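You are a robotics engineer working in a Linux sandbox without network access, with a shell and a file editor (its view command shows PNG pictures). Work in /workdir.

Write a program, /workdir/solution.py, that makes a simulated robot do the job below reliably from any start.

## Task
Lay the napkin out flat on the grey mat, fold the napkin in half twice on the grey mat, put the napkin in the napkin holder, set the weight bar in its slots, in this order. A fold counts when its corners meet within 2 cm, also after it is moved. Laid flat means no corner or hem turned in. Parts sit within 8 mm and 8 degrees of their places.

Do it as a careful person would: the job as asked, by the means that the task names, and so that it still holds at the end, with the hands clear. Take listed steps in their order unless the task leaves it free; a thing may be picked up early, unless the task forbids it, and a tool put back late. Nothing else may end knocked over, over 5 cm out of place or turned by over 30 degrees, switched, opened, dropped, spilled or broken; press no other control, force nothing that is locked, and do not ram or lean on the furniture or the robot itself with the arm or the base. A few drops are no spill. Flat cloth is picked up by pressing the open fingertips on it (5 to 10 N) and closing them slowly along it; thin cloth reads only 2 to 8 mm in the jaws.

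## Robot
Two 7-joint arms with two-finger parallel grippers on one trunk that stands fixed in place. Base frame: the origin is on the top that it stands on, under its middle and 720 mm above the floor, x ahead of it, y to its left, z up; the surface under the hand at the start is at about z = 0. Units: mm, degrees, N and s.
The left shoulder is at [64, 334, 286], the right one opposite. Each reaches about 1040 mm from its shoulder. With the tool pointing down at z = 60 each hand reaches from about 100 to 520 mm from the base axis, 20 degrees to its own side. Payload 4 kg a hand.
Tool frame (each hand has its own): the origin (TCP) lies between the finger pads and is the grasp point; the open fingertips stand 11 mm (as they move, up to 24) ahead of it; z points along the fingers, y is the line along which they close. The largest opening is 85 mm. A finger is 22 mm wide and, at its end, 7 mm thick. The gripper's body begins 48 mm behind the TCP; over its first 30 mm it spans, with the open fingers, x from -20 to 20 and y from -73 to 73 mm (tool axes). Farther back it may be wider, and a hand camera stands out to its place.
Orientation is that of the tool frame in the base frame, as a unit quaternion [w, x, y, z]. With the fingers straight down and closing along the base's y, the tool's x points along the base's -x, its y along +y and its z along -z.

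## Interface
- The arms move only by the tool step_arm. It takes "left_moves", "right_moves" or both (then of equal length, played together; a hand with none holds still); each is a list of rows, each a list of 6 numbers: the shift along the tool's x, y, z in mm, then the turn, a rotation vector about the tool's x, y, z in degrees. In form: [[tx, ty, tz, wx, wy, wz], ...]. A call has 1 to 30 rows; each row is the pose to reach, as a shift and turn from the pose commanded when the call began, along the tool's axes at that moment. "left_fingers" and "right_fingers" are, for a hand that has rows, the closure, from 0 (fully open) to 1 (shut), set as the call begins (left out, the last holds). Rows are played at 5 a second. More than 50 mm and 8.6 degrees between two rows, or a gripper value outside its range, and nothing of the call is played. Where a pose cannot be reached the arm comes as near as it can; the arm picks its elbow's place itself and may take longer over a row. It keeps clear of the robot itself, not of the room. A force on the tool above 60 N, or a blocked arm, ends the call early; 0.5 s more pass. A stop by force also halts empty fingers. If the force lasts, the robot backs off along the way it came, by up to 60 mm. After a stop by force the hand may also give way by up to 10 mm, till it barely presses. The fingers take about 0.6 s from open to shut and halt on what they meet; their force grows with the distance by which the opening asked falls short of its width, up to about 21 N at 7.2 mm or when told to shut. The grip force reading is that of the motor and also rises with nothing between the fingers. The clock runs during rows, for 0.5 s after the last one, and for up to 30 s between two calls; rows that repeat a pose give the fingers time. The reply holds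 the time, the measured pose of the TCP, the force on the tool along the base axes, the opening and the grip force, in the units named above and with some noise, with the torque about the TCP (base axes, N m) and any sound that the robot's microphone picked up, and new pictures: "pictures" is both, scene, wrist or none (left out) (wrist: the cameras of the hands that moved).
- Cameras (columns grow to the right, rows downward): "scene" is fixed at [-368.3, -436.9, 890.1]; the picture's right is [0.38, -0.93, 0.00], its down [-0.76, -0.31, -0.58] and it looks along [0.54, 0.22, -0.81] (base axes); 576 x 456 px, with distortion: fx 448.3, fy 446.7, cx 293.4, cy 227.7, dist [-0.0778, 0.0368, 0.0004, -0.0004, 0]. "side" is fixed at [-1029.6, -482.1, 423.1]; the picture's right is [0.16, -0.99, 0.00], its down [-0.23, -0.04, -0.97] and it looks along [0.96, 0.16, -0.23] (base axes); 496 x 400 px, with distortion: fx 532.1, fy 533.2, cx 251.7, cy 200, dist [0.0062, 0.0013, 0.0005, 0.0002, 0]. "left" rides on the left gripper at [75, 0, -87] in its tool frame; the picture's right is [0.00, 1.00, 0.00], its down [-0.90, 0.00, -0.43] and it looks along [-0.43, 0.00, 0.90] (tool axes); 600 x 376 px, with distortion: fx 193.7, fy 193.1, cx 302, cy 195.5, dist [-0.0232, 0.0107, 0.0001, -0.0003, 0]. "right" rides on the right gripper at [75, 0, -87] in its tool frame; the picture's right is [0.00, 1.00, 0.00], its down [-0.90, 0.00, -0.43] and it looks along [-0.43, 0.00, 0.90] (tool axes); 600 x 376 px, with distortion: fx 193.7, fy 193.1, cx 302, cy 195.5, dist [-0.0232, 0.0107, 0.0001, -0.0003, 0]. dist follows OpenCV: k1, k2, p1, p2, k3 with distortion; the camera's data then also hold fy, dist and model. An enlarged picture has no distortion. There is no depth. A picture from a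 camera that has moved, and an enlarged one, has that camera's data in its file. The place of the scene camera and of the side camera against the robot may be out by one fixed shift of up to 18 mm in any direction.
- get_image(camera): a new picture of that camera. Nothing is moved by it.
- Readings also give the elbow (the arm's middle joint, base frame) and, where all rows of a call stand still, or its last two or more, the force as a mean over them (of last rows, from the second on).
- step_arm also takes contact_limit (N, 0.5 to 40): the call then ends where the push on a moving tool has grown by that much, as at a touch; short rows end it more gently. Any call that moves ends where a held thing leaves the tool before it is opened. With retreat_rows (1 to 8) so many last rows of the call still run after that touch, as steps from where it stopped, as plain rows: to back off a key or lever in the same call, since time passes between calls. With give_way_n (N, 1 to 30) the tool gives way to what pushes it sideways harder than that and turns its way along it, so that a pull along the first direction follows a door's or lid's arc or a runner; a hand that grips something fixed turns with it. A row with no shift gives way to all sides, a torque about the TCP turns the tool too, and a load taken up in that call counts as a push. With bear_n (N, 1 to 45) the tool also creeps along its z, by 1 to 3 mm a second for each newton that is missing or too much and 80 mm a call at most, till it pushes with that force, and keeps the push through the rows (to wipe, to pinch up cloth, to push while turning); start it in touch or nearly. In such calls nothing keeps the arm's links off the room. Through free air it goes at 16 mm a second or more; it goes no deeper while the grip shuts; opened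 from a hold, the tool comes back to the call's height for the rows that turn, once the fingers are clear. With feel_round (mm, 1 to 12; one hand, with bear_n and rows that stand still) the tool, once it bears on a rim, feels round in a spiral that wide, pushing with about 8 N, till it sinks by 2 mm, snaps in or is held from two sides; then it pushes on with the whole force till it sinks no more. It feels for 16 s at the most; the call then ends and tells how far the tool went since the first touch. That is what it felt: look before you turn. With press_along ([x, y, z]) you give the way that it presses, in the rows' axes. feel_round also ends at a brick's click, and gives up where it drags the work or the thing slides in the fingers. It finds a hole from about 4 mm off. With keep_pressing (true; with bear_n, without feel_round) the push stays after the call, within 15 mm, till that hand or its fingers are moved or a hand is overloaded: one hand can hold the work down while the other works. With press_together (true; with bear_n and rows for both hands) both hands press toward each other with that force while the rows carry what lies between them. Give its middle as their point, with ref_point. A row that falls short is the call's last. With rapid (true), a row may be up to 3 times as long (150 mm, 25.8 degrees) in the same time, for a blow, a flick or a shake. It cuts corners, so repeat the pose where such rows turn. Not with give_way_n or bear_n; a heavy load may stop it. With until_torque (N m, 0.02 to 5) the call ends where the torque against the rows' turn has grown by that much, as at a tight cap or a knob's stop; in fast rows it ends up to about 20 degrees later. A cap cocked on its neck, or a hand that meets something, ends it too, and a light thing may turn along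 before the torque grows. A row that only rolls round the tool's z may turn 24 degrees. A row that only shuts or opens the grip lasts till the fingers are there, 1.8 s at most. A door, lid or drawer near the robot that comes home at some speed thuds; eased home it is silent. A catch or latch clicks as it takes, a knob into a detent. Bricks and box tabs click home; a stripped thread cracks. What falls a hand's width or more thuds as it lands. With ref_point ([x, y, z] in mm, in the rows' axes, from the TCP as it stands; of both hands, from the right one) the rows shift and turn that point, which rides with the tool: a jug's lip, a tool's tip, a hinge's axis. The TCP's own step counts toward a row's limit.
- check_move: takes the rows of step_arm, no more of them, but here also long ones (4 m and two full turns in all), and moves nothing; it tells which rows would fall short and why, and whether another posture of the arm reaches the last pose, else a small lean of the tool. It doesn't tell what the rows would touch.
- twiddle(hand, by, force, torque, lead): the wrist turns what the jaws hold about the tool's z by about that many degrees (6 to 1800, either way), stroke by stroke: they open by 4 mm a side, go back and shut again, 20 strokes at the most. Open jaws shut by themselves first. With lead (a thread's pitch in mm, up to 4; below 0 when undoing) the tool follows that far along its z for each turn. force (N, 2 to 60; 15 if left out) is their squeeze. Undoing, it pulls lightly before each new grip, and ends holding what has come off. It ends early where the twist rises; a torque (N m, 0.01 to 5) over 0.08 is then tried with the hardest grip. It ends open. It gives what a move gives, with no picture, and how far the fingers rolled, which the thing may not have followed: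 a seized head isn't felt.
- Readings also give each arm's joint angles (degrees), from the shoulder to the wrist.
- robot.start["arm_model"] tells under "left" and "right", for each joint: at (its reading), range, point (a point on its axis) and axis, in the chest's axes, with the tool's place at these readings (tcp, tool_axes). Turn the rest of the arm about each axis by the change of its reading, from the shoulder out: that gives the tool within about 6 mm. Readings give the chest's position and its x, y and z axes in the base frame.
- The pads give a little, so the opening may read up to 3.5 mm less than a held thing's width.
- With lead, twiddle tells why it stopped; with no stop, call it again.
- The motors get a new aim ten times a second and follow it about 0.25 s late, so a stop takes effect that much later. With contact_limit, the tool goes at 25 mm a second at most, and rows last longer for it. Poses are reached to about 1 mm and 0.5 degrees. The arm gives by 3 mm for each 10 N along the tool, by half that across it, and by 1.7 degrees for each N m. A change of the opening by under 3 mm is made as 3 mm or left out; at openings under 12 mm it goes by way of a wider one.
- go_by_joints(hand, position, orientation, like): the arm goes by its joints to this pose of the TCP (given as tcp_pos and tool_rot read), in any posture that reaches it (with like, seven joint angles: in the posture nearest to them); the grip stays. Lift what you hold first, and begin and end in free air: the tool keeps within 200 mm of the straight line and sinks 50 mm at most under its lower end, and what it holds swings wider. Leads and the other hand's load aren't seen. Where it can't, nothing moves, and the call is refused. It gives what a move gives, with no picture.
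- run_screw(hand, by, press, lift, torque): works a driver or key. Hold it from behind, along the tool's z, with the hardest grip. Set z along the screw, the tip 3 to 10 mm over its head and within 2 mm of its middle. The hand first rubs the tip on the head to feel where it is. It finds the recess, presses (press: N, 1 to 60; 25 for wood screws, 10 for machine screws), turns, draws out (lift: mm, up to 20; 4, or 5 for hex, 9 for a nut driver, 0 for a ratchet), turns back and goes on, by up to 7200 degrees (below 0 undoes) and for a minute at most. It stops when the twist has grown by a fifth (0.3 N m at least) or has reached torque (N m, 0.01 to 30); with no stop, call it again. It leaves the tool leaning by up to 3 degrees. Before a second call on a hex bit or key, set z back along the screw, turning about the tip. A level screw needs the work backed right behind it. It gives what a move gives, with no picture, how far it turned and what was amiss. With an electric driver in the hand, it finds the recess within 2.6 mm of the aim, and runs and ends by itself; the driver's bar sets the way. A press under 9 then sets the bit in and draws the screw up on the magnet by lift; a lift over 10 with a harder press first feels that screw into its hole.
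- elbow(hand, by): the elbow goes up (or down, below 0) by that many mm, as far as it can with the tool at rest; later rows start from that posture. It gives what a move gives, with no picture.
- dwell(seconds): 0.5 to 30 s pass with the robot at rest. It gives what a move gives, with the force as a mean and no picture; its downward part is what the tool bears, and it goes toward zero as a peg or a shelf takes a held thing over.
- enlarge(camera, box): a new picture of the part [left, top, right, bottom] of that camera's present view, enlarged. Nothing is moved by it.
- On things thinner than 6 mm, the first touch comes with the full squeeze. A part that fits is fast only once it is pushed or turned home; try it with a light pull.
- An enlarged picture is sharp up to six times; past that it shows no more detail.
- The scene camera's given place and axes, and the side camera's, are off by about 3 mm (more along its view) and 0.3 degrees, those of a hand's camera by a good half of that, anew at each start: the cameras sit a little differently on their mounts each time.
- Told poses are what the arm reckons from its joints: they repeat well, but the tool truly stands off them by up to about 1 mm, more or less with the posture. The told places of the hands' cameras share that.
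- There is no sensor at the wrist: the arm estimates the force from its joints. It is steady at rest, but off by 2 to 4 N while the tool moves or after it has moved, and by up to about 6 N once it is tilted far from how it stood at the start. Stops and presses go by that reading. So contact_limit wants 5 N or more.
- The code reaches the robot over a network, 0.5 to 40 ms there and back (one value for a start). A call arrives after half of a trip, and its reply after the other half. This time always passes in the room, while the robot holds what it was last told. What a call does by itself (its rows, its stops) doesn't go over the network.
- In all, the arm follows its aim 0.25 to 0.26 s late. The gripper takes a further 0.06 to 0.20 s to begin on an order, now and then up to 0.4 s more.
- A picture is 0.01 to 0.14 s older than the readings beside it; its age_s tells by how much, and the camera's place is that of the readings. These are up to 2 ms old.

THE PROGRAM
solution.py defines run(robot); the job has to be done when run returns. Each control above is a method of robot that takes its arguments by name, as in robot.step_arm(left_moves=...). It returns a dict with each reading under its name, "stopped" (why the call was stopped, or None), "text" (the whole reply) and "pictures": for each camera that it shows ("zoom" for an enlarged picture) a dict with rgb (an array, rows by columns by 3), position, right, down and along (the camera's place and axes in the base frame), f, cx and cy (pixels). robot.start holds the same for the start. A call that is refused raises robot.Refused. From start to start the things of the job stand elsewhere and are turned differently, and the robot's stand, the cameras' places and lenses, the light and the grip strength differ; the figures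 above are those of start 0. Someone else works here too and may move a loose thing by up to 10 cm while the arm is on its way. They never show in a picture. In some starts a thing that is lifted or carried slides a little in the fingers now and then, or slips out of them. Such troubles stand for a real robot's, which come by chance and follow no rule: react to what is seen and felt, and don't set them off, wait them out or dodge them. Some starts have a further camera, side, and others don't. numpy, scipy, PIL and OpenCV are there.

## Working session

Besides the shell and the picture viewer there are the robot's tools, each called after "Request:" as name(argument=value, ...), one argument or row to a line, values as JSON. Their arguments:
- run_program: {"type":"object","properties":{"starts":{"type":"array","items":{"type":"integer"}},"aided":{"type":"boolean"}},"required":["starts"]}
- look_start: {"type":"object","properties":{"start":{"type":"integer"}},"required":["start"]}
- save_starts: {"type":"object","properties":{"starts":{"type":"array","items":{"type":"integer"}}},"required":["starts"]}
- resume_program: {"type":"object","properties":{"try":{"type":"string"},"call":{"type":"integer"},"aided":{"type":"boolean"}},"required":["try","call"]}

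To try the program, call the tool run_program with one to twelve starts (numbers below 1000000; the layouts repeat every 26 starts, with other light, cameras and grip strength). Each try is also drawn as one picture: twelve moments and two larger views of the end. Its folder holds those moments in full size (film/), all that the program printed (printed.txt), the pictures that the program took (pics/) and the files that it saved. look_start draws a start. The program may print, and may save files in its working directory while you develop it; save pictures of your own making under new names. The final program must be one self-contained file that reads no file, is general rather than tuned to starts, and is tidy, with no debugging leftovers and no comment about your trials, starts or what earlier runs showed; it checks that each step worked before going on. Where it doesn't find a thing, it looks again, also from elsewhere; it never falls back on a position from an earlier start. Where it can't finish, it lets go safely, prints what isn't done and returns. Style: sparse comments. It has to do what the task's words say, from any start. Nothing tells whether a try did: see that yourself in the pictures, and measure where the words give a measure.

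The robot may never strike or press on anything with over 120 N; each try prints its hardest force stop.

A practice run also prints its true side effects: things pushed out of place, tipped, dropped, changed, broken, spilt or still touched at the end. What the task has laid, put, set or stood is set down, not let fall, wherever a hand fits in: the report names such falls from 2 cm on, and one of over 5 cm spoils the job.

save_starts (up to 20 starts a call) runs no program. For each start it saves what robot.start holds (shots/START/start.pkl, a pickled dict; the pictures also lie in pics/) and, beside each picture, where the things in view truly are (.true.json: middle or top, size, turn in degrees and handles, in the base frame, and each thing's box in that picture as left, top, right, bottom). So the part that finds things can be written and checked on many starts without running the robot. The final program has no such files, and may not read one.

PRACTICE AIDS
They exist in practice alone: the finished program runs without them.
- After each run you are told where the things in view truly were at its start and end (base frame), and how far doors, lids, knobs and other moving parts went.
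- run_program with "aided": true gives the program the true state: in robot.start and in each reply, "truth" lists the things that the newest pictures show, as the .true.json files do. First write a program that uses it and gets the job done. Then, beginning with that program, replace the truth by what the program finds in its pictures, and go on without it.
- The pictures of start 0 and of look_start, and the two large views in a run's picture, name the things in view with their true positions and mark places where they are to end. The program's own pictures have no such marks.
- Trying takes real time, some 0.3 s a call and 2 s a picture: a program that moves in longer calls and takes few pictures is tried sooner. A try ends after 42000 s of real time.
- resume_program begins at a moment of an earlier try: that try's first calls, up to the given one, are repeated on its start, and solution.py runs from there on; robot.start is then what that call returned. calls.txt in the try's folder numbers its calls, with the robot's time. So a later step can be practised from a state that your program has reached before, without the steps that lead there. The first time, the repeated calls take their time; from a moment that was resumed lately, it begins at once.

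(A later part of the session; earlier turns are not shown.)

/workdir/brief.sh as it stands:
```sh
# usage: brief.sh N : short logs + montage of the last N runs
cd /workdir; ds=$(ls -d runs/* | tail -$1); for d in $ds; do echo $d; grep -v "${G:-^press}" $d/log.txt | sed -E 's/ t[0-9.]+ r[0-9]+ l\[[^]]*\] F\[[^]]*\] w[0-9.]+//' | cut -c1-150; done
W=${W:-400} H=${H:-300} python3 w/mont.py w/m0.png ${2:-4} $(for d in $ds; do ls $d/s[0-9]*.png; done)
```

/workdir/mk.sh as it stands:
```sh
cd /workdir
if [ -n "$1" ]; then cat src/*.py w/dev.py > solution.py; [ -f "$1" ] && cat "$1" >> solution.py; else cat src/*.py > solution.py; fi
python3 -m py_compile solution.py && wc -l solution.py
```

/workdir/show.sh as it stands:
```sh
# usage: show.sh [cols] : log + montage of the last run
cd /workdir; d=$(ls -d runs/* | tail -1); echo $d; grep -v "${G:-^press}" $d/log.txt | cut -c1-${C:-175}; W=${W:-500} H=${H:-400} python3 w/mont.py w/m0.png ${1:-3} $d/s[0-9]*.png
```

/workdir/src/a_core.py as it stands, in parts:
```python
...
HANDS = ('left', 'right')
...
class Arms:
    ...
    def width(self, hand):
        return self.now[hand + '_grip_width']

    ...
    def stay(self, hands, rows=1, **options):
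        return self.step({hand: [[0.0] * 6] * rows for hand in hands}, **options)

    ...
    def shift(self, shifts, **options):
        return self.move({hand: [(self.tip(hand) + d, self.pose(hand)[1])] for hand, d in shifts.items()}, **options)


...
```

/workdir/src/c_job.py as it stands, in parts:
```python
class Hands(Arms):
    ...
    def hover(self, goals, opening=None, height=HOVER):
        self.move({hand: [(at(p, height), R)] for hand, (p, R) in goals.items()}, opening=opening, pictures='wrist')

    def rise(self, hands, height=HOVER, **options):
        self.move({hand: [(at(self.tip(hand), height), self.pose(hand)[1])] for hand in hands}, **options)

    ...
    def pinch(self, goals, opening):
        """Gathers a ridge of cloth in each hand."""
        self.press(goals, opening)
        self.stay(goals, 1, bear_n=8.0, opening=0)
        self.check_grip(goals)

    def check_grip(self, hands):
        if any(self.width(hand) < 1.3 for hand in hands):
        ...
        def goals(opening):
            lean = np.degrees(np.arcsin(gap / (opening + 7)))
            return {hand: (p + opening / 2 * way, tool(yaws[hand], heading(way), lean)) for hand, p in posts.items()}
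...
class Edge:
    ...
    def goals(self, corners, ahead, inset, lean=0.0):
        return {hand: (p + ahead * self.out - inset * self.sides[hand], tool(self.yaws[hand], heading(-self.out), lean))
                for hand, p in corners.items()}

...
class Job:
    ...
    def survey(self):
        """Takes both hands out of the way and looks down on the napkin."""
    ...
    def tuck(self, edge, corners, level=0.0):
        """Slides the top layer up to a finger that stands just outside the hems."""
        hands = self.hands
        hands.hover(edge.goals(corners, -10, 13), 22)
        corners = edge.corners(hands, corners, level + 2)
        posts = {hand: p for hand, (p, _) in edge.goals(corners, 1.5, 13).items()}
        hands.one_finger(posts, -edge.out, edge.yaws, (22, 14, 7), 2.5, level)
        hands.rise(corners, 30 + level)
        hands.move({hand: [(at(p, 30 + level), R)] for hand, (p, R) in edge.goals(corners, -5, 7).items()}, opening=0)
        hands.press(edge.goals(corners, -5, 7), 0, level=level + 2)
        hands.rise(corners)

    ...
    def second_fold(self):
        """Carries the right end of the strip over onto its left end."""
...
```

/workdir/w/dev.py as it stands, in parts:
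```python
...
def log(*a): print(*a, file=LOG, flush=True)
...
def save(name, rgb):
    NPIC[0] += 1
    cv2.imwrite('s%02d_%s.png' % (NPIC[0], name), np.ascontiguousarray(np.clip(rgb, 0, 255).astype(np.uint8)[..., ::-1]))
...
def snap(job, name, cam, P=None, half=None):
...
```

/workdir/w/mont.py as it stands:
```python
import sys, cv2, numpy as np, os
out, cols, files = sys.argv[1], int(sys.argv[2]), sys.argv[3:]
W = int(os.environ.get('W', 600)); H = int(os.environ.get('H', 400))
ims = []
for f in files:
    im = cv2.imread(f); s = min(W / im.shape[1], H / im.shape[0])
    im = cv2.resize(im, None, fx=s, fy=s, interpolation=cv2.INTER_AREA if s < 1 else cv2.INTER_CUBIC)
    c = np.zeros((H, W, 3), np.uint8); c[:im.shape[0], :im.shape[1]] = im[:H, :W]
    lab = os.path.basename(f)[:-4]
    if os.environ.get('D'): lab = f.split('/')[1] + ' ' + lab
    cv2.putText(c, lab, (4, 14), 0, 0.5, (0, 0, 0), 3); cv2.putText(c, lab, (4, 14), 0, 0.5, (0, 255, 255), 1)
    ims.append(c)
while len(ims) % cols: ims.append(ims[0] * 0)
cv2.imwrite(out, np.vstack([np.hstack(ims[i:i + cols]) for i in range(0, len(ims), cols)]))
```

```bash
cd /workdir; W=330 H=300 sh show.sh 6
```

```text
runs/063_start12
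survey:1         t60.5 r132 l[330,131,388] F[-2,1,0] w85.2 r[421,-560,268] F[0,0,0] w84.8 | [[48,83,1],[54,-284,1],[423,-286,1],[426,91,2]] 0.99 8.0
   LOCATE MAT z0 score 0.30 [ 179.9 -177.3] 0.50
   SEEN area 0.974 corners [[50, 80], [56, -284], [419, -282], [420, 90]] len [365.0, 363.0, 372.0, 371.0] square [[44, 82], [48, -284], [420, -286], [423, 91]]
hover:12         t65.2 r144 l[411,83,74] F[-1,3,1] w36.4 r[408,-278,76] F[0,0,0] w36.0 | [[48,83,1],[54,-284,1],[423,-286,1],[426,91,2]] 0.99 8.0
   CORNER [423.  91.] ([425.4, 92.0], -174, -88)
   CORNER [ 420. -286.] ([421.8, -286.0], 86, -180)
pinch:1          t69.6 r155 l[413,84,1] F[-2,1,9] w1.6 r[409,-279,1] F[0,-1,10] w2.0 | [[67,89,1],[67,-282,1],[409,-284,1],[414,88,0]] 0.96 16.0
first_fold:3     t70.7 r158 l[403,85,38] F[0,2,0] w1.6 r[400,-279,38] F[0,1,-1] w2.0 | [[67,89,1],[67,-282,1],[400,-284,38],[404,89,37]] 0.93 53.0
first_fold:11    t73.4 r168 l[434,72,373] F[-1,1,1] w1.6 r[433,-286,372] F[-1,1,-1] w2.0 | [[445,80,26],[471,-290,28],[433,-291,371],[435,76,373]] 0.14 386.0
first_fold:15    t77.0 r179 l[167,72,140] F[-1,1,0] w1.6 r[168,-286,140] F[-1,-2,-1] w2.0 | [[409,79,1],[402,-295,1],[168,-292,139],[168,75,139]] 0.67 153.0
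first_fold:6     t78.8 r186 l[288,72,110] F[-1,3,0] w1.6 r[289,-286,109] F[-1,-2,0] w2.0 | [[409,79,1],[402,-295,1],[289,-291,109],[289,75,109]] 0.51 124.0
   CORNER [406.  80.] ([410.6, 79.3], 176, -96)
   CORNER [ 406. -294.] ([404.9, -294.9], 87, 176)
lay_on:7         t80.8 r194 l[378,72,16] F[0,0,1] w1.6 r[371,-288,15] F[-1,0,-1] w2.0 | [[410,79,1],[402,-295,1],[372,-293,15],[378,76,16]] 0.49 30.0
lay_on:1         t82.3 r198 l[377,72,16] F[0,0,1] w85.2 r[371,-288,16] F[-1,0,-2] w85.2 | [[410,79,1],[403,-295,1],[385,-295,1],[399,76,2]] 0.5 16.0
rise:1           t83.0 r198 l[378,72,46] F[-1,1,0] w85.2 r[372,-287,46] F[0,-2,-2] w85.2 | [[410,79,1],[403,-295,1],[385,-295,1],[399,76,2]] 0.5 16.0
one_finger:1     t84.4 r199 l[346,73,45] F[0,0,2] w20.0 r[340,-287,45] F[0,-1,-1] w20.0 | [[410,79,1],[403,-295,1],[385,-295,1],[399,76,2]] 0.5 16.0
one_finger:1     t87.4 r207 l[356,72,2] F[-2,3,4] w40.0 r[350,-288,2] F[-2,-2,2] w40.0 | [[410,79,1],[406,-294,1],[389,-295,0],[403,75,2]] 0.5 16.0
one_finger:1     t88.6 r210 l[365,72,0] F[1,2,2] w58.0 r[359,-287,0] F[-1,2,0] w58.0 | [[410,79,1],[404,-295,1],[395,-297,1],[407,74,2]] 0.5 15.0
one_finger:1     t89.8 r214 l[372,72,-4] F[1,0,1] w72.0 r[366,-289,-3] F[-1,1,0] w72.0 | [[410,79,1],[404,-295,1],[396,-297,1],[407,74,2]] 0.5 16.0
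one_finger:1     t91.1 r217 l[378,72,-9] F[0,2,1] w85.2 r[372,-286,-8] F[0,0,1] w84.8 | [[410,79,1],[404,-295,1],[396,-297,1],[406,75,2]] 0.5 16.0
rise:2           t92.0 r218 l[378,72,45] F[1,0,3] w85.2 r[372,-286,45] F[1,0,0] w84.8 | [[410,79,1],[404,-295,1],[396,-297,1],[406,75,2]] 0.5 16.0
hover:1          t93.2 r220 l[400,66,75] F[0,2,0] w22.4 r[395,-283,75] F[0,-1,-1] w22.0 | [[410,79,1],[404,-295,1],[396,-297,1],[406,75,2]] 0.5 16.0
   CORNER [411.  79.] ([410.2, 76.2], 175, -96)
   CORNER [ 405. -295.] ([405.3, -295.5], 87, -178)
one_finger:1     t94.1 r221 l[402,62,45] F[1,2,0] w22.4 r[395,-282,45] F[1,0,-1] w22.0 | [[410,79,1],[404,-295,1],[396,-297,1],[406,75,2]] 0.5 16.0
one_finger:1     t97.9 r232 l[404,62,1] F[0,3,3] w12.8 r[399,-283,2] F[-1,1,2] w14.0 | [[406,77,1],[406,-295,1],[404,-297,1],[405,73,1]] 0.51 16.0 STOP stopped in row 1 (left 
one_finger:1     t99.1 r236 l[409,63,2] F[-2,0,3] w7.2 r[404,-282,1] F[0,0,0] w5.6 | [[412,78,1],[407,-295,1],[406,-296,1],[412,74,2]] 0.51 16.0
rise:1           t99.8 r238 l[409,64,29] F[1,1,0] w7.6 r[404,-282,30] F[-1,1,1] w5.6 | [[411,77,1],[407,-295,1],[404,-296,1],[411,74,2]] 0.5 16.0
tuck:2           t100.8 r238 l[405,68,29] F[0,1,1] w0.0 r[400,-288,29] F[1,0,0] w0.0 | [[411,77,1],[407,-295,1],[404,-296,1],[411,74,2]] 0.5 16.0
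rise:2           t104.7 r248 l[405,70,73] F[1,0,1] w0.0 r[400,-289,72] F[0,0,1] w0.0 | [[411,78,1],[407,-295,1],[403,-297,1],[411,74,2]] 0.51 16.0
survey:12        t107.6 r250 l[330,131,388] F[-2,1,1] w85.2 r[421,-560,268] F[1,-1,1] w85.2 | [[411,78,1],[407,-295,1],[403,-297,1],[411,74,2]] 0.51 16.0
   SEEN area 0.488 corners [[226, 73], [220, -294], [407, -288], [408, 73]] len [368.0, 188.0, 362.0, 183.0] square [[225, 78], [220, -301], [407, -299], [408, 78]]
second_fold:15   t111.4 r253 l[298,0,129] F[1,0,0] w85.2 r[430,-330,130] F[-1,0,1] w85.2 | [[411,78,1],[407,-295,1],[403,-297,1],[411,74,2]] 0.51 16.0
hover:9          t114.5 r256 l[231,-274,77] F[-1,2,1] w67.2 r[396,-272,75] F[2,0,-1] w67.2 | [[411,78,1],[407,-295,1],[403,-297,1],[411,74,2]] 0.51 16.0
   CORNER [ 220. -301.] ([218.2, -298.8], 0, 84)
   CORNER [ 407. -299.] ([408.3, -296.5], 90, -179)
pinch:1          t123.0 r292 l[229,-273,1] F[3,2,7] w3.6 r[399,-268,2] F[-1,1,8] w10.8 | [[398,55,1],[402,-272,1],[402,-273,3],[398,51,2]] 0.45 30.0
second_fold:3    t124.6 r301 l[227,-260,36] F[0,1,0] w2.0 r[399,-256,37] F[0,-1,-1] w10.4 | [[399,54,1],[397,-280,21],[399,-255,40],[398,50,2]] 0.43 57.0
second_fold:7    t126.5 r310 l[231,-102,94] F[1,1,2] w2.0 r[401,-97,94] F[-1,0,-1] w10.4 | [[399,53,1],[260,-195,1],[402,-96,97],[398,50,2]] 0.31 115.0
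   CORNER [225.  50.] ([217.1, 62.3], -93, -20)
   CORNER [408.  50.] ([401.1, 58.0], 180, -88)
lay_on:6         t128.3 r319 l[227,-19,16] F[-1,3,2] w2.0 r[390,-12,17] F[0,-1,0] w10.4 | [[399,53,1],[331,-135,21],[391,-11,20],[398,50,2]] 0.26 37.0
lay_on:1         t129.6 r324 l[227,-19,16] F[-1,3,1] w85.2 r[390,-12,16] F[0,-1,0] w85.2 | [[399,53,1],[336,-134,19],[396,-12,4],[398,50,2]] 0.26 38.0
rise:1           t130.5 r325 l[228,-19,45] F[1,2,1] w85.2 r[391,-12,46] F[0,0,0] w85.2 | [[399,53,1],[336,-134,19],[396,-12,4],[398,50,2]] 0.26 38.0
one_finger:1     t131.2 r326 l[225,-51,45] F[-1,0,3] w20.0 r[389,-44,45] F[0,0,-2] w20.4 | [[399,53,1],[336,-134,19],[396,-12,4],[398,50,2]] 0.26 38.0
one_finger:1     t134.3 r336 l[226,-41,2] F[0,-1,2] w40.0 r[390,-35,3] F[0,-1,5] w40.4 | [[400,52,1],[334,-132,20],[395,-5,5],[398,49,2]] 0.26 37.0
one_finger:1     t135.5 r340 l[226,-32,0] F[-1,0,2] w58.0 r[390,-24,-1] F[1,-1,2] w58.8 | [[402,50,1],[335,-131,21],[395,15,11],[401,48,2]] 0.26 37.0
one_finger:1     t136.7 r344 l[226,-25,-4] F[0,2,4] w72.0 r[390,-19,-4] F[1,1,1] w72.8 | [[403,52,1],[333,-128,22],[393,25,12],[402,50,2]] 0.26 34.0
one_finger:1     t137.9 r349 l[227,-18,-8] F[0,2,2] w85.2 r[391,-11,-8] F[0,2,-1] w85.2 | [[405,53,1],[328,-121,33],[400,43,10],[404,51,2]] 0.25 37.0
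rise:2           t139.0 r352 l[227,-18,45] F[-1,0,1] w85.2 r[391,-11,46] F[0,-1,0] w85.2 | [[405,53,1],[336,-122,18],[400,41,13],[404,51,2]] 0.25 35.0
hover:2          t139.9 r353 l[230,52,75] F[0,1,1] w22.4 r[388,48,74] F[-2,0,-1] w22.8 | [[405,53,1],[336,-122,18],[400,41,13],[404,51,2]] 0.25 35.0
   CORNER [217.  62.] ([222.2, 58.8], -97, 3)
   CORNER [401.  58.] ([406.4, 57.6], 177, -92)
one_finger:1     t140.8 r354 l[235,49,44] F[2,0,1] w22.4 r[393,49,45] F[0,1,-2] w22.8 | [[405,53,1],[336,-122,18],[400,41,13],[404,51,2]] 0.25 35.0
one_finger:1     t144.7 r371 l[235,53,2] F[-2,4,6] w12.8 r[394,51,2] F[-2,-3,8] w14.0 | [[405,57,0],[350,-102,14],[403,52,2],[404,56,1]] 0.25 31.0
one_finger:1     t145.9 r378 l[235,57,2] F[0,0,7] w5.6 r[393,56,3] F[0,-4,10] w4.8 | [[405,60,1],[351,-95,12],[402,57,3],[403,59,1]] 0.25 30.0
rise:1           t146.7 r380 l[236,57,27] F[-1,0,1] w5.6 r[392,57,24] F[-1,1,0] w6.4 | [[406,60,1],[351,-96,12],[403,57,11],[403,59,2]] 0.26 30.0 STOP stopped in row 1 (right 
tuck:2           t147.6 r381 l[229,54,30] F[3,-1,2] w0.0 r[399,53,30] F[0,1,0] w0.0 | [[406,60,1],[351,-96,12],[403,57,11],[403,59,2]] 0.26 30.0
rise:2           t150.3 r388 l[230,53,72] F[1,3,2] w0.0 r[400,53,69] F[0,-2,-1] w0.0 | [[406,60,1],[352,-94,12],[403,57,11],[403,59,2]] 0.26 30.0
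survey:27        t157.2 r392 l[331,131,388] F[-2,1,1] w85.2 r[421,-560,268] F[0,0,-2] w85.2 | [[406,60,1],[352,-94,12],[403,57,11],[403,59,2]] 0.26 30.0
   SEEN area 0.248 corners [[224, 60], [210, -114], [396, -128], [402, 58]] len [175.0, 186.0, 186.0, 179.0] square [[220, 52], [209, -117], [403, -128], [406, 61]]
```

View /workdir/w/m0.png

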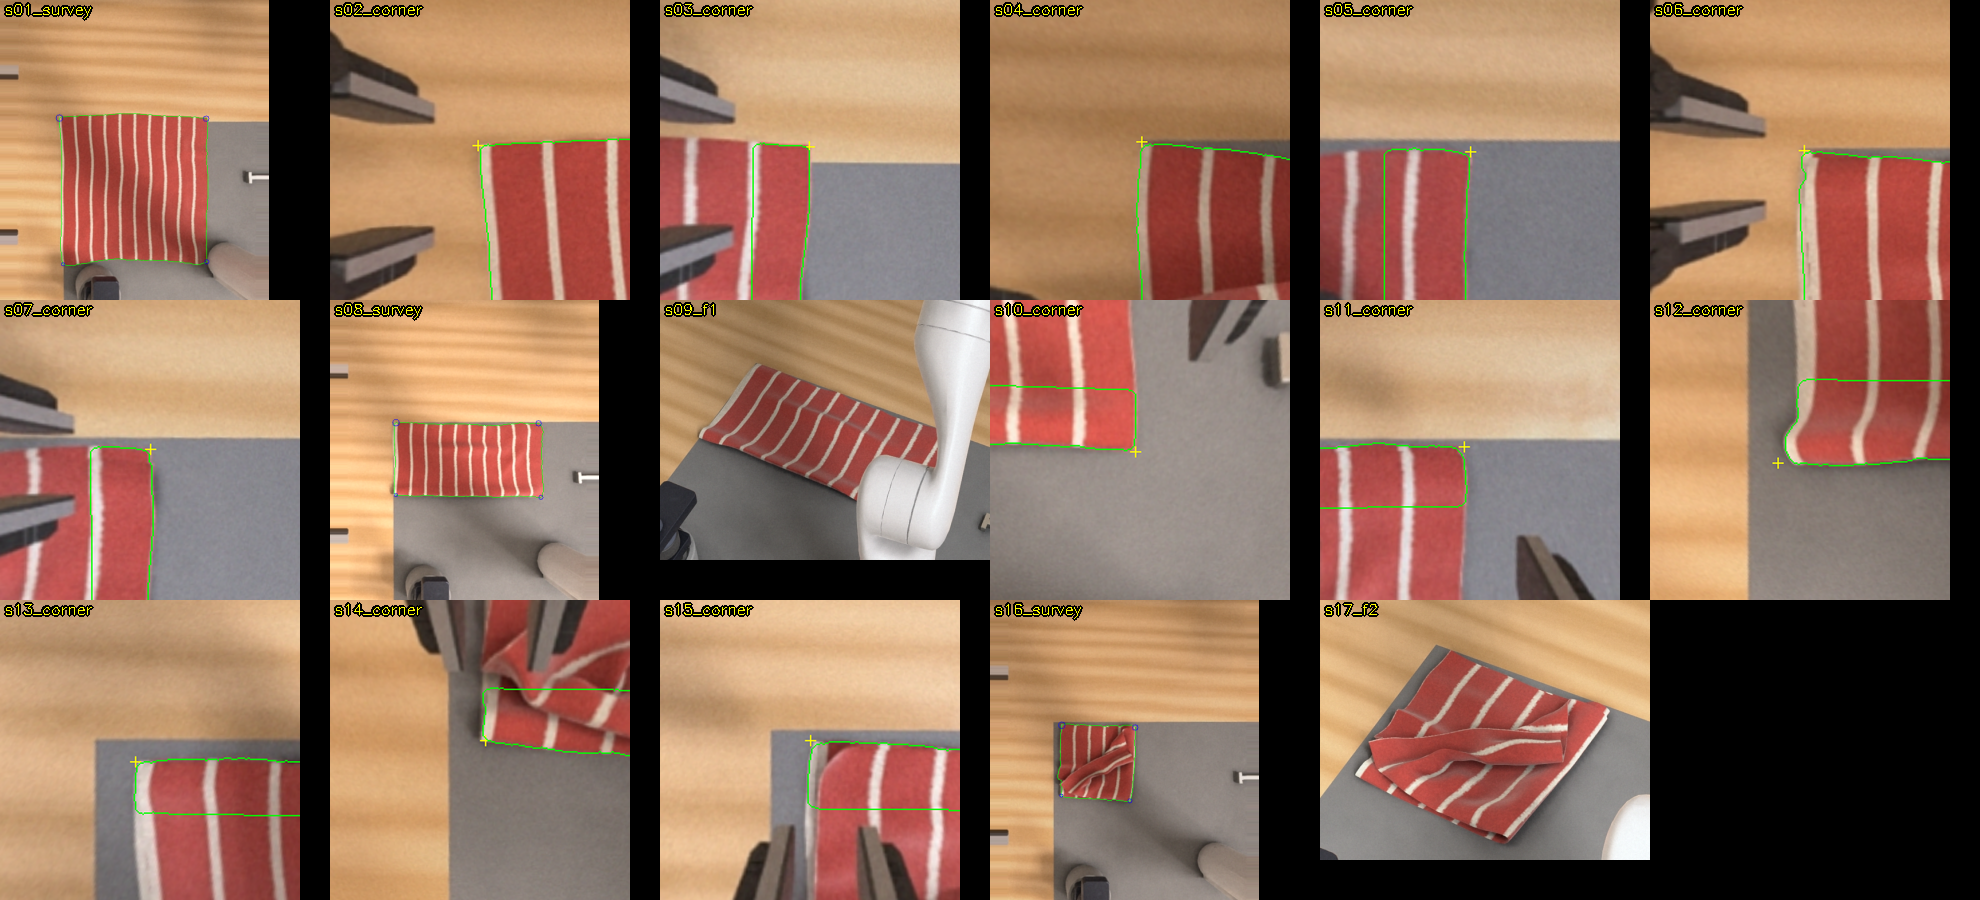

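```bash
cd /workdir; cut -c1-150 runs/063_start12/calls.txt | sed -n 48,66p
```

```text
48 84.4 s step_arm
49 85.4 s step_arm
50 86.3 s step_arm
51 87.4 s step_arm
52 88.6 s step_arm
53 89.8 s step_arm
54 91.1 s step_arm
55 92.0 s step_arm
56 93.2 s step_arm
57 94.1 s step_arm
58 95.2 s step_arm
59 96.1 s step_arm
60 97.9 s step_arm
61 99.1 s step_arm
62 99.8 s step_arm
63 100.8 s step_arm
64 101.8 s step_arm
65 102.7 s step_arm
66 103.6 s step_arm
```

```bash
cd /workdir; cut -c1-150 runs/063_start12/calls.txt | sed -n 66,82p; grep -n "t11[4-9]\|t12[0-4]" runs/063_start12/log.txt | cut -c1-190; ls runs/063_start12/pics | tail -30
```

```text
66 103.6 s step_arm
67 104.7 s step_arm
68 107.6 s step_arm
69 107.6 s enlarge
70 107.7 s get_image
71 107.7 s enlarge
72 111.4 s step_arm
73 114.5 s step_arm
74 116.6 s step_arm
75 117.5 s step_arm
76 123.0 s step_arm
77 124.6 s step_arm
78 126.5 s step_arm
79 128.3 s step_arm
80 129.6 s step_arm
81 130.5 s step_arm
82 131.2 s step_arm
45:hover:9          t114.5 r256 l[231,-274,77] F[-1,2,1] w67.2 r[396,-272,75] F[2,0,-1] w67.2 | [[411,78,1],[407,-295,1],[403,-297,1],[411,74,2]] 0.51 16.0
48:press:4          t116.6 r259 l[227,-272,-3] F[0,1,0] w67.2 r[398,-269,-2] F[1,0,0] w67.2 | [[411,78,1],[407,-295,1],[403,-297,1],[411,74,2]] 0.51 16.0
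49:press:2          t117.5 r262 l[227,-273,-7] F[0,0,6] w67.6 r[399,-269,-6] F[1,1,7] w67.6 | [[411,78,1],[407,-295,1],[403,-297,1],[411,74,2]] 0.51 16.0
50:pinch:1          t123.0 r292 l[229,-273,1] F[3,2,7] w3.6 r[399,-268,2] F[-1,1,8] w10.8 | [[398,55,1],[402,-272,1],[402,-273,3],[398,51,2]] 0.45 30.0
51:second_fold:3    t124.6 r301 l[227,-260,36] F[0,1,0] w2.0 r[399,-256,37] F[0,-1,-1] w10.4 | [[399,54,1],[397,-280,21],[399,-255,40],[398,50,2]] 0.43 57.0
056_left.json
056_left.png
056_right.json
056_right.png
070_left.json
070_left.png
070_right.json
070_right.png
086_zoom.json
086_zoom.png
087_scene.json
087_scene.png
088_zoom.json
088_zoom.png
090_left.json
090_left.png
090_right.json
090_right.png
097_left.json
097_left.png
097_right.json
097_right.png
111_left.json
111_left.png
111_right.json
111_right.png
126_zoom.json
126_zoom.png
127_zoom.json
127_zoom.png
```

```bash
cd /workdir; cat >> w/dev.py <<'E'
def variant():
    n = int(open('/workdir/w/variant.txt').read()); open('/workdir/w/variant.txt', 'w').write(str(n + 1)); log('VARIANT', n); return n
def tips(job, name, hand='right'):
    save(name, job.robot.enlarge(camera=hand, box=[232, 140, 372, 228])['pictures']['zoom']['rgb'])
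E
cat > w/e1.py <<'E'
def run(robot):
    job=Job(robot); h=job.hands; H=['right']
    tips(job,'jam'); tips(job,'left','left')
    h.stay(H,1,opening=24); tips(job,'o24')
    h.stay(H,1,opening=0); tips(job,'c')
    h.stay(H,1,opening=40); tips(job,'o40')
    h.shift({'right':(0,0,6)})
    h.stay(H,1,opening=0); tips(job,'c')
    h.shift({'right':(0,10,35),'left':(0,10,35)},pace=20); tips(job,'up')
E
sh mk.sh w/e1.py
```

```text
823 solution.py
```

Request:
resume_program(
  try="063_start12",
  call=76,
  aided=true,
)

```text
start 12: the program ran to its end; ended at 131 s after 13 calls; force stops 0; side effects: nh napkin is still touched; picture: runs/064_start12/film.png
truly, at the start (base frame, mm): napkin middle [193.0, -150.0, 11.0], its own corners [[129.0, 37.0, 1.0], [25.0, -216.0, 1.0], [153.0, -303.0, 2.0], [294.0, -48.0, 3.0]], 53% lying open; grey mat top [182.0, -180.0, 0.0], turned -90.0 degrees; napkin holder top [100.0, -580.0, 4.0], turned -90.0 degrees; weight bar middle [278.0, -510.0, 17.0], turned 93.0 degrees; napkin holder middle [100.0, -580.0, 21.0], turned -90.0 degrees
truly, at the end (base frame, mm): napkin middle [317.0, -136.0, 11.0], its own corners [[406.0, 46.0, 1.0], [393.0, -259.0, 36.0], [395.0, -259.0, 36.0], [405.0, 43.0, 2.0]], 43% lying open; grey mat top [182.0, -180.0, 0.0], turned -90.0 degrees; napkin holder top [100.0, -580.0, 4.0], turned -90.0 degrees; weight bar middle [278.0, -510.0, 17.0], turned 93.0 degrees; napkin holder middle [100.0, -580.0, 21.0], turned -90.0 degrees; fittings case leaflet middle [404.0, -480.0, -172.0], turned -90.0 degrees
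```

```bash
cd /workdir; W=480 H=300 sh brief.sh 1 4
```

```text
runs/064_start12
run:1            r[399,-268,2] F[0,0,1] w23.6 | [[398,54,1],[398,-275,1],[399,-275,3],[398,51,2]] 0.45 30.0
run:1            r[399,-268,2] F[-2,1,4] w2.8 | [[405,47,1],[396,-268,2],[399,-269,4],[404,43,2]] 0.44 33.0
run:1            r[399,-268,2] F[0,0,1] w40.0 | [[405,46,1],[394,-277,1],[394,-280,1],[404,43,2]] 0.46 29.0
run:1            r[398,-269,4] F[-1,0,0] w40.0 | [[405,46,1],[394,-277,1],[394,-280,1],[404,43,2]] 0.46 29.0
run:1            r[398,-269,4] F[-1,0,0] w2.8 | [[406,46,1],[392,-269,1],[395,-269,1],[405,43,2]] 0.45 31.0
run:2            r[399,-259,39] F[1,1,-1] w2.8 | [[406,46,1],[393,-259,36],[395,-259,36],[405,43,2]] 0.43 67.0
```

View /workdir/w/m0.png

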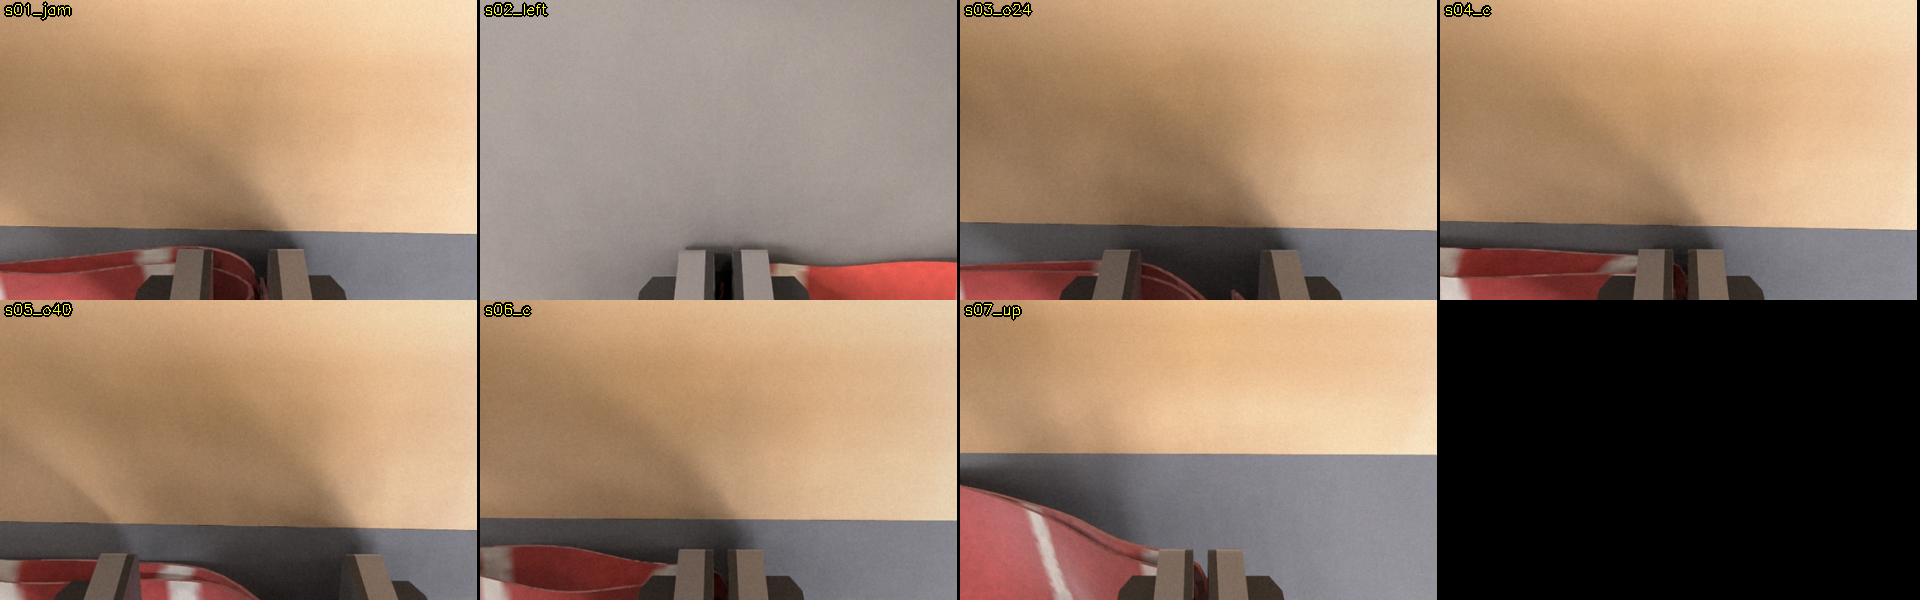

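```bash
cd /workdir
python3 - <<'E'
s=open('src/c_job.py').read()
s=s.replace("""        self.stay(goals, 1, bear_n=8.0, opening=0)
        self.check_grip(goals)

    def check_grip""","""        self.squeeze(goals)

    def squeeze(self, hands):
        \"\"\"Shuts the fingers along the cloth; a ridge that wedges them apart settles when they let go and shut again.\"\"\"
        self.stay(hands, 1, bear_n=8.0, opening=0)
        for opening in (24, 32, 40):
            wedged = [hand for hand in hands if self.width(hand) > 5.5]
            if wedged:
                self.stay(wedged, 1, opening=opening)
                self.stay(wedged, 1, opening=0)
        self.check_grip(hands)

    def check_grip""")
s=s.replace("""        hands.stay(HANDS, 1, bear_n=8.0, opening=0)
        hands.check_grip(HANDS)
        start = (hands""","""        hands.squeeze(HANDS)
        start = (hands""")
s=s.replace("""(22, 14, 7), 2.5, level)
        hands.rise(corners, 30 + level)
""","""(24, 16, 9), 2.5, level)
        hands.rise(corners, 7 + level)
        hands.rise(corners, 30 + level, opening=16)
""").replace("hands.hover(edge.goals(corners, -10, 13), 22)","hands.hover(edge.goals(corners, -10, 13), 24)")
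open('src/c_job.py','w').write(s)
E
cat > w/e1.py <<'E'
def run(robot):
    job=Job(robot)
    c=job.survey()
    job.second_fold()
    c=job.survey()
    snap(job,'f2','scene',(320,-30,5),160)
E
sh mk.sh w/e1.py
```

```text
830 solution.py
```

Request:
resume_program(
  try="063_start12",
  call=71,
  aided=true,
)

```text
start 12: the program ran to its end; ended at 165 s after 39 calls; force stops 0; side effects: none; picture: runs/065_start12/film.png
truly, at the start (base frame, mm): napkin middle [193.0, -150.0, 11.0], its own corners [[129.0, 37.0, 1.0], [25.0, -216.0, 1.0], [153.0, -303.0, 2.0], [294.0, -48.0, 3.0]], 53% lying open; grey mat top [182.0, -180.0, 0.0], turned -90.0 degrees; napkin holder top [100.0, -580.0, 4.0], turned -90.0 degrees; weight bar middle [278.0, -510.0, 17.0], turned 93.0 degrees; napkin holder middle [100.0, -580.0, 21.0], turned -90.0 degrees
truly, at the end (base frame, mm): napkin middle [306.0, -29.0, 4.0], its own corners [[400.0, 60.0, 1.0], [381.0, 9.0, 20.0], [385.0, 25.0, 16.0], [399.0, 58.0, 2.0]], 25% lying open; grey mat top [182.0, -180.0, 0.0], turned -90.0 degrees; napkin holder top [100.0, -580.0, 4.0], turned -90.0 degrees; weight bar middle [278.0, -510.0, 17.0], turned 93.0 degrees; napkin holder middle [100.0, -580.0, 21.0], turned -90.0 degrees
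```

```bash
cd /workdir; W=330 H=300 sh show.sh 5
```

```text
runs/065_start12
survey:1         t108.5 r237 l[330,131,387] F[0,1,1] w85.2 r[421,-560,267] F[1,-1,1] w85.2 | [[411,78,1],[407,-295,1],[403,-297,1],[411,74,2]] 0.51 16.0
   LOCATE MAT z0 score 0.47 [ 180.7 -181.3] 0.25
   SEEN area 0.489 corners [[226, 73], [220, -294], [407, -290], [408, 72]] len [368.0, 188.0, 362.0, 183.0] square [[224, 78], [219, -301], [406, -302], [409, 78]]
second_fold:15   t113.6 r244 l[301,-1,130] F[-1,1,-1] w85.2 r[430,-330,131] F[1,0,-2] w85.2 | [[411,78,1],[407,-295,1],[403,-297,1],[411,74,2]] 0.51 16.0
hover:9          t116.7 r248 l[230,-273,77] F[1,2,1] w67.2 r[396,-274,75] F[1,0,0] w67.2 | [[411,78,1],[407,-295,1],[403,-297,1],[411,74,2]] 0.51 16.0
   CORNER [ 219. -301.] ([218.8, -298.0], -3, 85)
   CORNER [ 406. -302.] ([409.0, -296.2], 90, -177)
squeeze:1        t125.5 r318 l[231,-272,1] F[1,1,8] w3.2 r[400,-269,2] F[0,1,9] w8.8 | [[390,57,1],[401,-272,2],[403,-272,2],[390,53,2]] 0.44 30.0
squeeze:1        t127.4 r337 l[231,-272,1] F[1,1,8] w3.2 r[400,-269,3] F[0,0,-2] w23.6 | [[390,56,1],[395,-277,2],[400,-277,1],[390,53,2]] 0.45 30.0
squeeze:1        t128.3 r348 l[231,-272,1] F[1,1,8] w3.2 r[400,-269,3] F[0,0,-2] w2.8 | [[393,54,1],[395,-269,2],[401,-269,1],[393,50,2]] 0.45 32.0
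second_fold:3    t130.1 r368 l[229,-259,35] F[-1,2,1] w2.8 r[400,-257,35] F[-1,2,-1] w2.8 | [[393,54,1],[395,-258,34],[401,-258,33],[393,50,2]] 0.43 63.0
second_fold:8    t132.2 r393 l[232,-101,95] F[2,2,2] w2.8 r[403,-99,95] F[0,0,0] w2.8 | [[393,54,1],[399,-99,94],[404,-99,93],[393,50,2]] 0.29 123.0
   CORNER [224.  50.] ([209.2, 53.2], -88, -12)
   CORNER [408.  50.] ([393.5, 56.6], 178, -83)
lay_on:6         t134.0 r415 l[219,-28,16] F[0,0,1] w2.8 r[382,-13,17] F[0,0,2] w2.8 | [[393,54,1],[378,-13,16],[384,-13,15],[393,50,2]] 0.26 45.0
lay_on:1         t135.5 r427 l[219,-28,16] F[0,0,1] w85.2 r[382,-13,17] F[0,0,2] w84.8 | [[393,54,1],[377,-2,16],[384,-12,9],[394,50,2]] 0.26 25.0
rise:1           t136.4 r428 l[219,-29,46] F[0,0,2] w85.2 r[383,-13,45] F[1,2,0] w84.8 | [[393,54,1],[377,-2,16],[384,-12,9],[394,50,2]] 0.26 25.0
one_finger:1     t137.7 r430 l[218,-59,45] F[0,2,0] w20.4 r[382,-45,45] F[0,2,-1] w19.6 | [[393,54,1],[377,-2,16],[384,-12,9],[394,50,2]] 0.26 25.0
one_finger:1     t140.7 r449 l[219,-50,2] F[0,2,4] w40.4 r[382,-35,3] F[0,-2,5] w40.8 | [[395,52,1],[378,3,15],[385,-5,12],[396,48,2]] 0.26 23.0
one_finger:1     t141.9 r459 l[218,-41,-1] F[1,1,1] w58.4 r[383,-27,0] F[0,-1,3] w58.4 | [[394,53,1],[376,15,10],[383,13,10],[395,49,2]] 0.26 23.0
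one_finger:1     t143.1 r471 l[218,-34,-4] F[1,0,0] w72.4 r[383,-18,-3] F[1,-1,1] w72.4 | [[395,54,1],[371,17,20],[379,27,9],[396,50,2]] 0.26 24.0
one_finger:1     t144.3 r481 l[219,-27,-8] F[0,1,1] w85.2 r[383,-13,-8] F[0,-1,-1] w85.2 | [[398,55,1],[379,-1,21],[379,37,9],[399,51,2]] 0.25 30.0
rise:2           t145.4 r489 l[219,-28,45] F[1,0,1] w85.2 r[383,-13,45] F[-1,-1,2] w85.2 | [[398,55,1],[379,-1,22],[383,15,16],[399,51,2]] 0.26 23.0
hover:2          t146.8 r491 l[222,43,75] F[0,3,1] w24.0 r[381,47,75] F[0,1,0] w23.6 | [[398,55,1],[379,-1,22],[383,15,16],[399,51,2]] 0.26 23.0
   CORNER [209.  53.] ([218.8, 54.4], -108, -5)
   CORNER [394.  57.] ([400.6, 55.4], 180, -88)
one_finger:1     t147.7 r492 l[232,43,45] F[2,0,1] w24.0 r[387,46,46] F[0,1,1] w23.6 | [[398,55,1],[379,-1,22],[383,15,16],[399,51,2]] 0.26 23.0
one_finger:1     t150.9 r519 l[232,48,2] F[0,4,11] w14.0 r[388,50,2] F[0,-3,8] w16.0 | [[399,56,0],[381,9,21],[385,25,14],[400,55,1]] 0.25 22.0
one_finger:1     t152.1 r534 l[232,51,2] F[1,1,10] w9.2 r[388,50,2] F[0,-4,6] w8.4 | [[399,55,0],[382,13,21],[386,29,13],[400,54,1]] 0.25 22.0
rise:1           t152.8 r541 l[231,52,4] F[-1,2,0] w8.4 r[387,50,2] F[0,-2,0] w8.0 | [[398,55,0],[381,12,21],[385,28,14],[399,54,1]] 0.25 22.0
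rise:1           t154.1 r547 l[231,52,30] F[-2,2,0] w16.4 r[387,51,30] F[1,-1,0] w16.0 | [[400,59,1],[381,9,20],[384,25,16],[399,58,2]] 0.25 22.0
tuck:2           t155.1 r549 l[226,48,30] F[0,1,-1] w0.0 r[394,50,30] F[0,-1,-2] w0.0 | [[400,59,1],[381,9,20],[384,25,16],[399,58,2]] 0.25 22.0
rise:2           t158.6 r565 l[226,50,72] F[0,2,2] w0.0 r[393,50,71] F[1,1,0] w0.0 | [[400,60,1],[381,9,20],[385,25,16],[399,58,2]] 0.25 22.0
survey:28        t165.3 r571 l[330,131,388] F[0,0,0] w85.2 r[419,-560,266] F[0,0,1] w85.2 | [[400,60,1],[381,9,20],[385,25,16],[399,58,2]] 0.25 22.0
   SEEN area 0.247 corners [[216, 54], [212, -122], [404, -114], [395, 60]] len [176.0, 192.0, 174.0, 179.0] square [[211, 57], [207, -125], [407, -123], [401, 61]]
```

View /workdir/w/m0.png

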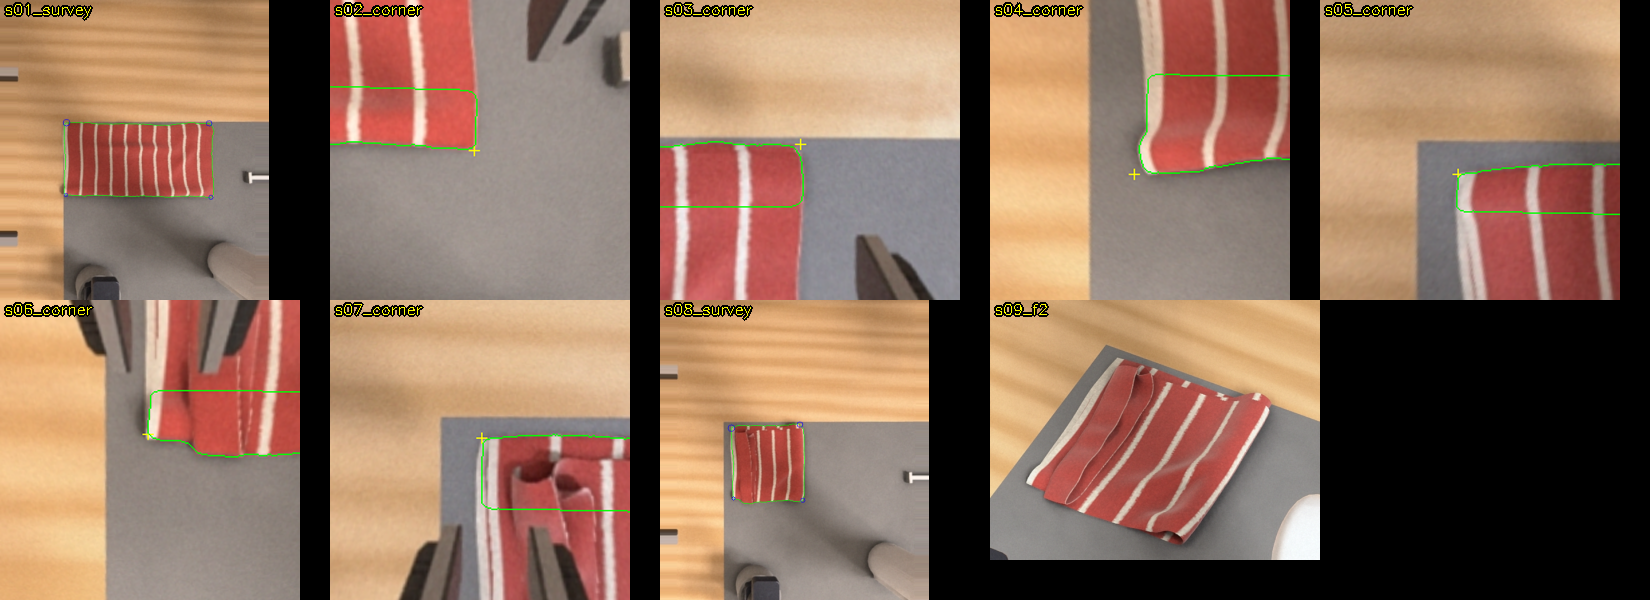

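```bash
cd /workdir
for r in 033 034; do cut -c1-200 runs/${r}_start12/log.txt | grep -v "^press"; done; sed -n '/^def run/,$p' runs/034_start12/solution.py | tail -40; echo; grep -v "^press" runs/024_start12/log.txt | cut -c1-200 | tail -16; ls runs/034_start12
```

```text
hover:1          t108.0 r7 l[237,-94,75] F[1,0,2] w74.0 r[391,-95,76] F[1,0,0] w74.4 | [[224,96,2],[220,-277,1],[225,-286,1],[225,94,1]] 0.52 15.0
run:1            t112.6 r25 l[236,-95,-2] F[0,0,10] w52.8 r[390,-95,-2] F[1,0,8] w52.4 | [[219,81,2],[224,-268,1],[229,-277,1],[221,79,1]] 0.48 20.0
run:1            t114.4 r35 l[236,-95,1] F[0,3,8] w30.4 r[390,-95,1] F[1,-1,10] w30.0 | [[221,72,2],[224,-257,1],[228,-266,1],[223,70,1]] 0.46 29.0
run:1            t119.9 r75 l[237,-95,2] F[0,1,8] w3.6 r[388,-95,2] F[-3,0,8] w2.8 | [[217,58,1],[227,-250,1],[233,-258,1],[222,60,1]] 0.42 32.0
run:2            t121.0 r84 l[236,-94,38] F[3,2,2] w3.6 r[388,-95,39] F[0,-1,-2] w2.8 | [[219,49,1],[229,-241,2],[234,-250,1],[223,51,1]] 0.4 68.0
run:11           t124.4 r125 l[235,105,184] F[0,1,2] w3.2 r[385,104,185] F[0,0,1] w2.8 | [[217,121,31],[230,105,26],[246,112,12],[224,111,26]] 0.06 213.0
run:14           t128.6 r170 l[235,-150,14] F[-2,2,1] w3.2 r[386,-149,16] F[-1,2,-1] w2.8 | [[217,4,1],[232,0,1],[246,20,1],[223,7,1]] 0.25 40.0
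run:1            t129.5 r179 l[235,-150,14] F[-2,2,1] w22.4 r[386,-149,16] F[-1,2,-1] w22.0 | [[217,3,1],[232,0,1],[246,20,1],[223,6,1]] 0.26 36.0
run:4            t132.0 r190 l[234,-196,79] F[0,4,1] w22.4 r[386,-196,80] F[0,-1,-1] w22.0 | [[217,3,1],[232,0,1],[247,20,1],[223,6,1]] 0.26 32.0
run:18           t136.2 r195 l[241,1,201] F[0,0,0] w22.4 r[400,-400,250] F[1,2,0] w22.0 | [[217,3,1],[232,0,1],[247,20,1],[223,6,1]] 0.26 32.0
survey:12        t137.8 r196 l[267,41,261] F[0,2,0] w84.8 r[407,-450,256] F[0,1,0] w85.2 | [[217,3,1],[232,0,1],[247,20,1],[223,6,1]] 0.26 32.0 STOP stopped in row 6 (left hand): the arm was blocked (
   SEEN area 0.263 corners [[218, 2], [228, -182], [413, -179], [404, 6]] len [185.0, 185.0, 185.0, 186.0] square [[217, 2], [222, -182], [414, -186], [404, 6]]
    return c
Job.survey = survey
_CAMS = {}
def snap(job, name, cam, P=None, half=None):
    r = job.robot
    if P is None: return save(name, r.get_image(camera=cam)['pictures'][cam]['rgb'])
    if cam in HANDS or cam not in _CAMS:
        try: _CAMS[cam] = r.get_image(camera=cam)['pictures'][cam]
        except Exception: return
    c = _CAMS[cam]
    u, v = project(c, np.array(P, float)); s = half * c['f'] / np.linalg.norm(np.array(P) - c['position'])
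    H, W = c['rgb'].shape[:2]; k = H / W
    save(name, r.enlarge(camera=cam, box=[int(max(0, u - s)), int(max(0, v - s * k)), int(min(W, u + s)), int(min(H, v + s * k))])['pictures']['zoom']['rgb'])
_extent = Plan.extent
def extent(self, mask, p, way):
    r = _extent(self, mask, p, way)
    a, b = p + r[0] * way, p + r[1] * way
    log('   EXTENT', np.round(r, 1), 'len %.1f' % (r[1] - r[0]), a.round(1), b.round(1))
    im = draw(self, None, [a, b, p]).copy(); e = (mask & ~(cv2.erode(mask.astype(np.uint8), disc(1)) > 0))[::-1, ::-1]; im[e] = (0, 255, 0)
    save('extent', im)
    return r
Plan.extent = extent
def run(robot):
    job=Job(robot); arms=job.arms
    half=76; start=-95
    def both(*stations):
        return {hand: [((310 - side * half, y, z), tool(90 - 90 * side, 90, lean)) for y, z, lean in stations]
                for hand, side in zip(HANDS, (1, -1))}
    arms.move(both((start + 20, 120, 0), (start + 90, 185, 0), (105, 185, 5)), pace=30)
    snap(job,'hang','scene',(310,100,100),170)
    arms.move(both((75, 152, 10), (15, 136, 20), (-80, 65, 30), (-150, 15, 33)), pace=25)
    snap(job,'laid','left',(235,-110,5),120)
    arms.stay(HANDS, 1, opening=22)
    arms.move(both((-180, 40, 27), (-195, 80, 15)), pace=25)
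    snap(job,'rel','left',(235,-110,5),120)
    arms.move({'left': [((240, 0, 200), tool(0))],
               'right': [((400, -300, 200), tool(179)), ((400, -400, 250), tool(90))]})
    job.survey()
    snap(job,'end','scene',(300,-90,0),200)
    snap(job,'end','side',(300,-90,0),200)

survey:1         t98.8 r65 l[330,131,388] F[-1,1,2] w85.2 r[422,-560,268] F[-1,0,0] w85.2 | [[224,96,2],[220,-277,1],[225,-286,1],[225,94,1]] 0.52 15.0
   SEEN area 0.501 corners [[226, 96], [220, -274], [407, -287], [408, 82]] len [369.0, 188.0, 369.0, 183.0] square [[224, 96], [215, -286], [408, -289], [409, 87]]
hover:12         t101.9 r68 l[312,-99,75] F[1,3,2] w72.4 r[421,-560,268] F[-1,0,0] w85.2 | [[224,96,2],[220,-277,1],[225,-286,1],[225,94,1]] 0.52 15.0
   EXTENT [-182.8  192.8] len 375.6 [ 311.6 -280.9] [316.6  94.7]
pinch:1          t109.7 r101 l[315,-93,2] F[0,2,8] w2.8 r[422,-560,268] F[-1,0,1] w85.2 | [[224,67,1],[225,-248,2],[227,-268,1],[225,69,1]] 0.44 32.0
second_fold:2    t110.6 r106 l[314,-92,39] F[0,2,1] w2.8 r[422,-560,268] F[-1,0,1] w85.2 | [[221,53,1],[224,-239,2],[227,-263,1],[222,55,1]] 0.41 69.0
second_fold:11   t113.3 r122 l[306,110,186] F[0,2,-1] w2.8 r[421,-560,268] F[-1,0,1] w85.2 | [[253,132,15],[251,110,18],[241,83,1],[254,126,14]] 0.09 214.0
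second_fold:14   t116.6 r146 l[304,-150,15] F[2,1,3] w2.8 r[421,-560,268] F[0,0,0] w85.2 | [[220,12,10],[223,-7,1],[237,-6,1],[220,12,8]] 0.24 38.0
second_fold:1    t117.8 r151 l[305,-150,15] F[1,0,2] w23.6 r[421,-560,268] F[0,0,0] w85.2 | [[220,12,10],[223,-7,1],[237,-6,1],[220,13,7]] 0.24 34.0
second_fold:4    t119.1 r155 l[305,-196,63] F[0,1,-1] w23.6 r[421,-560,268] F[0,0,0] w85.2 | [[220,12,10],[223,-7,1],[237,-6,1],[220,13,7]] 0.24 33.0
    TEXT left hand out of reach, approached as far as the arm can: row 4 (row 4: the arm would meet the other arm; short by 20.0 mm and 3.0 degrees)
survey:13        t120.3 r156 l[305,-195,63] F[2,0,3] w85.2 r[421,-560,268] F[0,0,0] w85.2 | [[220,12,10],[223,-7,1],[237,-6,1],[220,13,7]] 0.24 33.0
    TEXT left hand out of reach, approached as far as the arm can: row 1 (row 1: the arm would meet the other arm; short by 35.0 mm and 7.0 degrees)
   SEEN area 0.243 corners [[221, 28], [206, -150], [353, -161], [398, 31]] len [179.0, 147.0, 197.0, 177.0] square [[218, 28], [206, -150], [356, -149], [403, 21]]
calls.txt
film
film.png
log.txt
pics
printed.txt
s01_hang.png
s02_laid.png
s03_rel.png
s04_survey.png
s05_end.png
s06_end.png
solution.py
```

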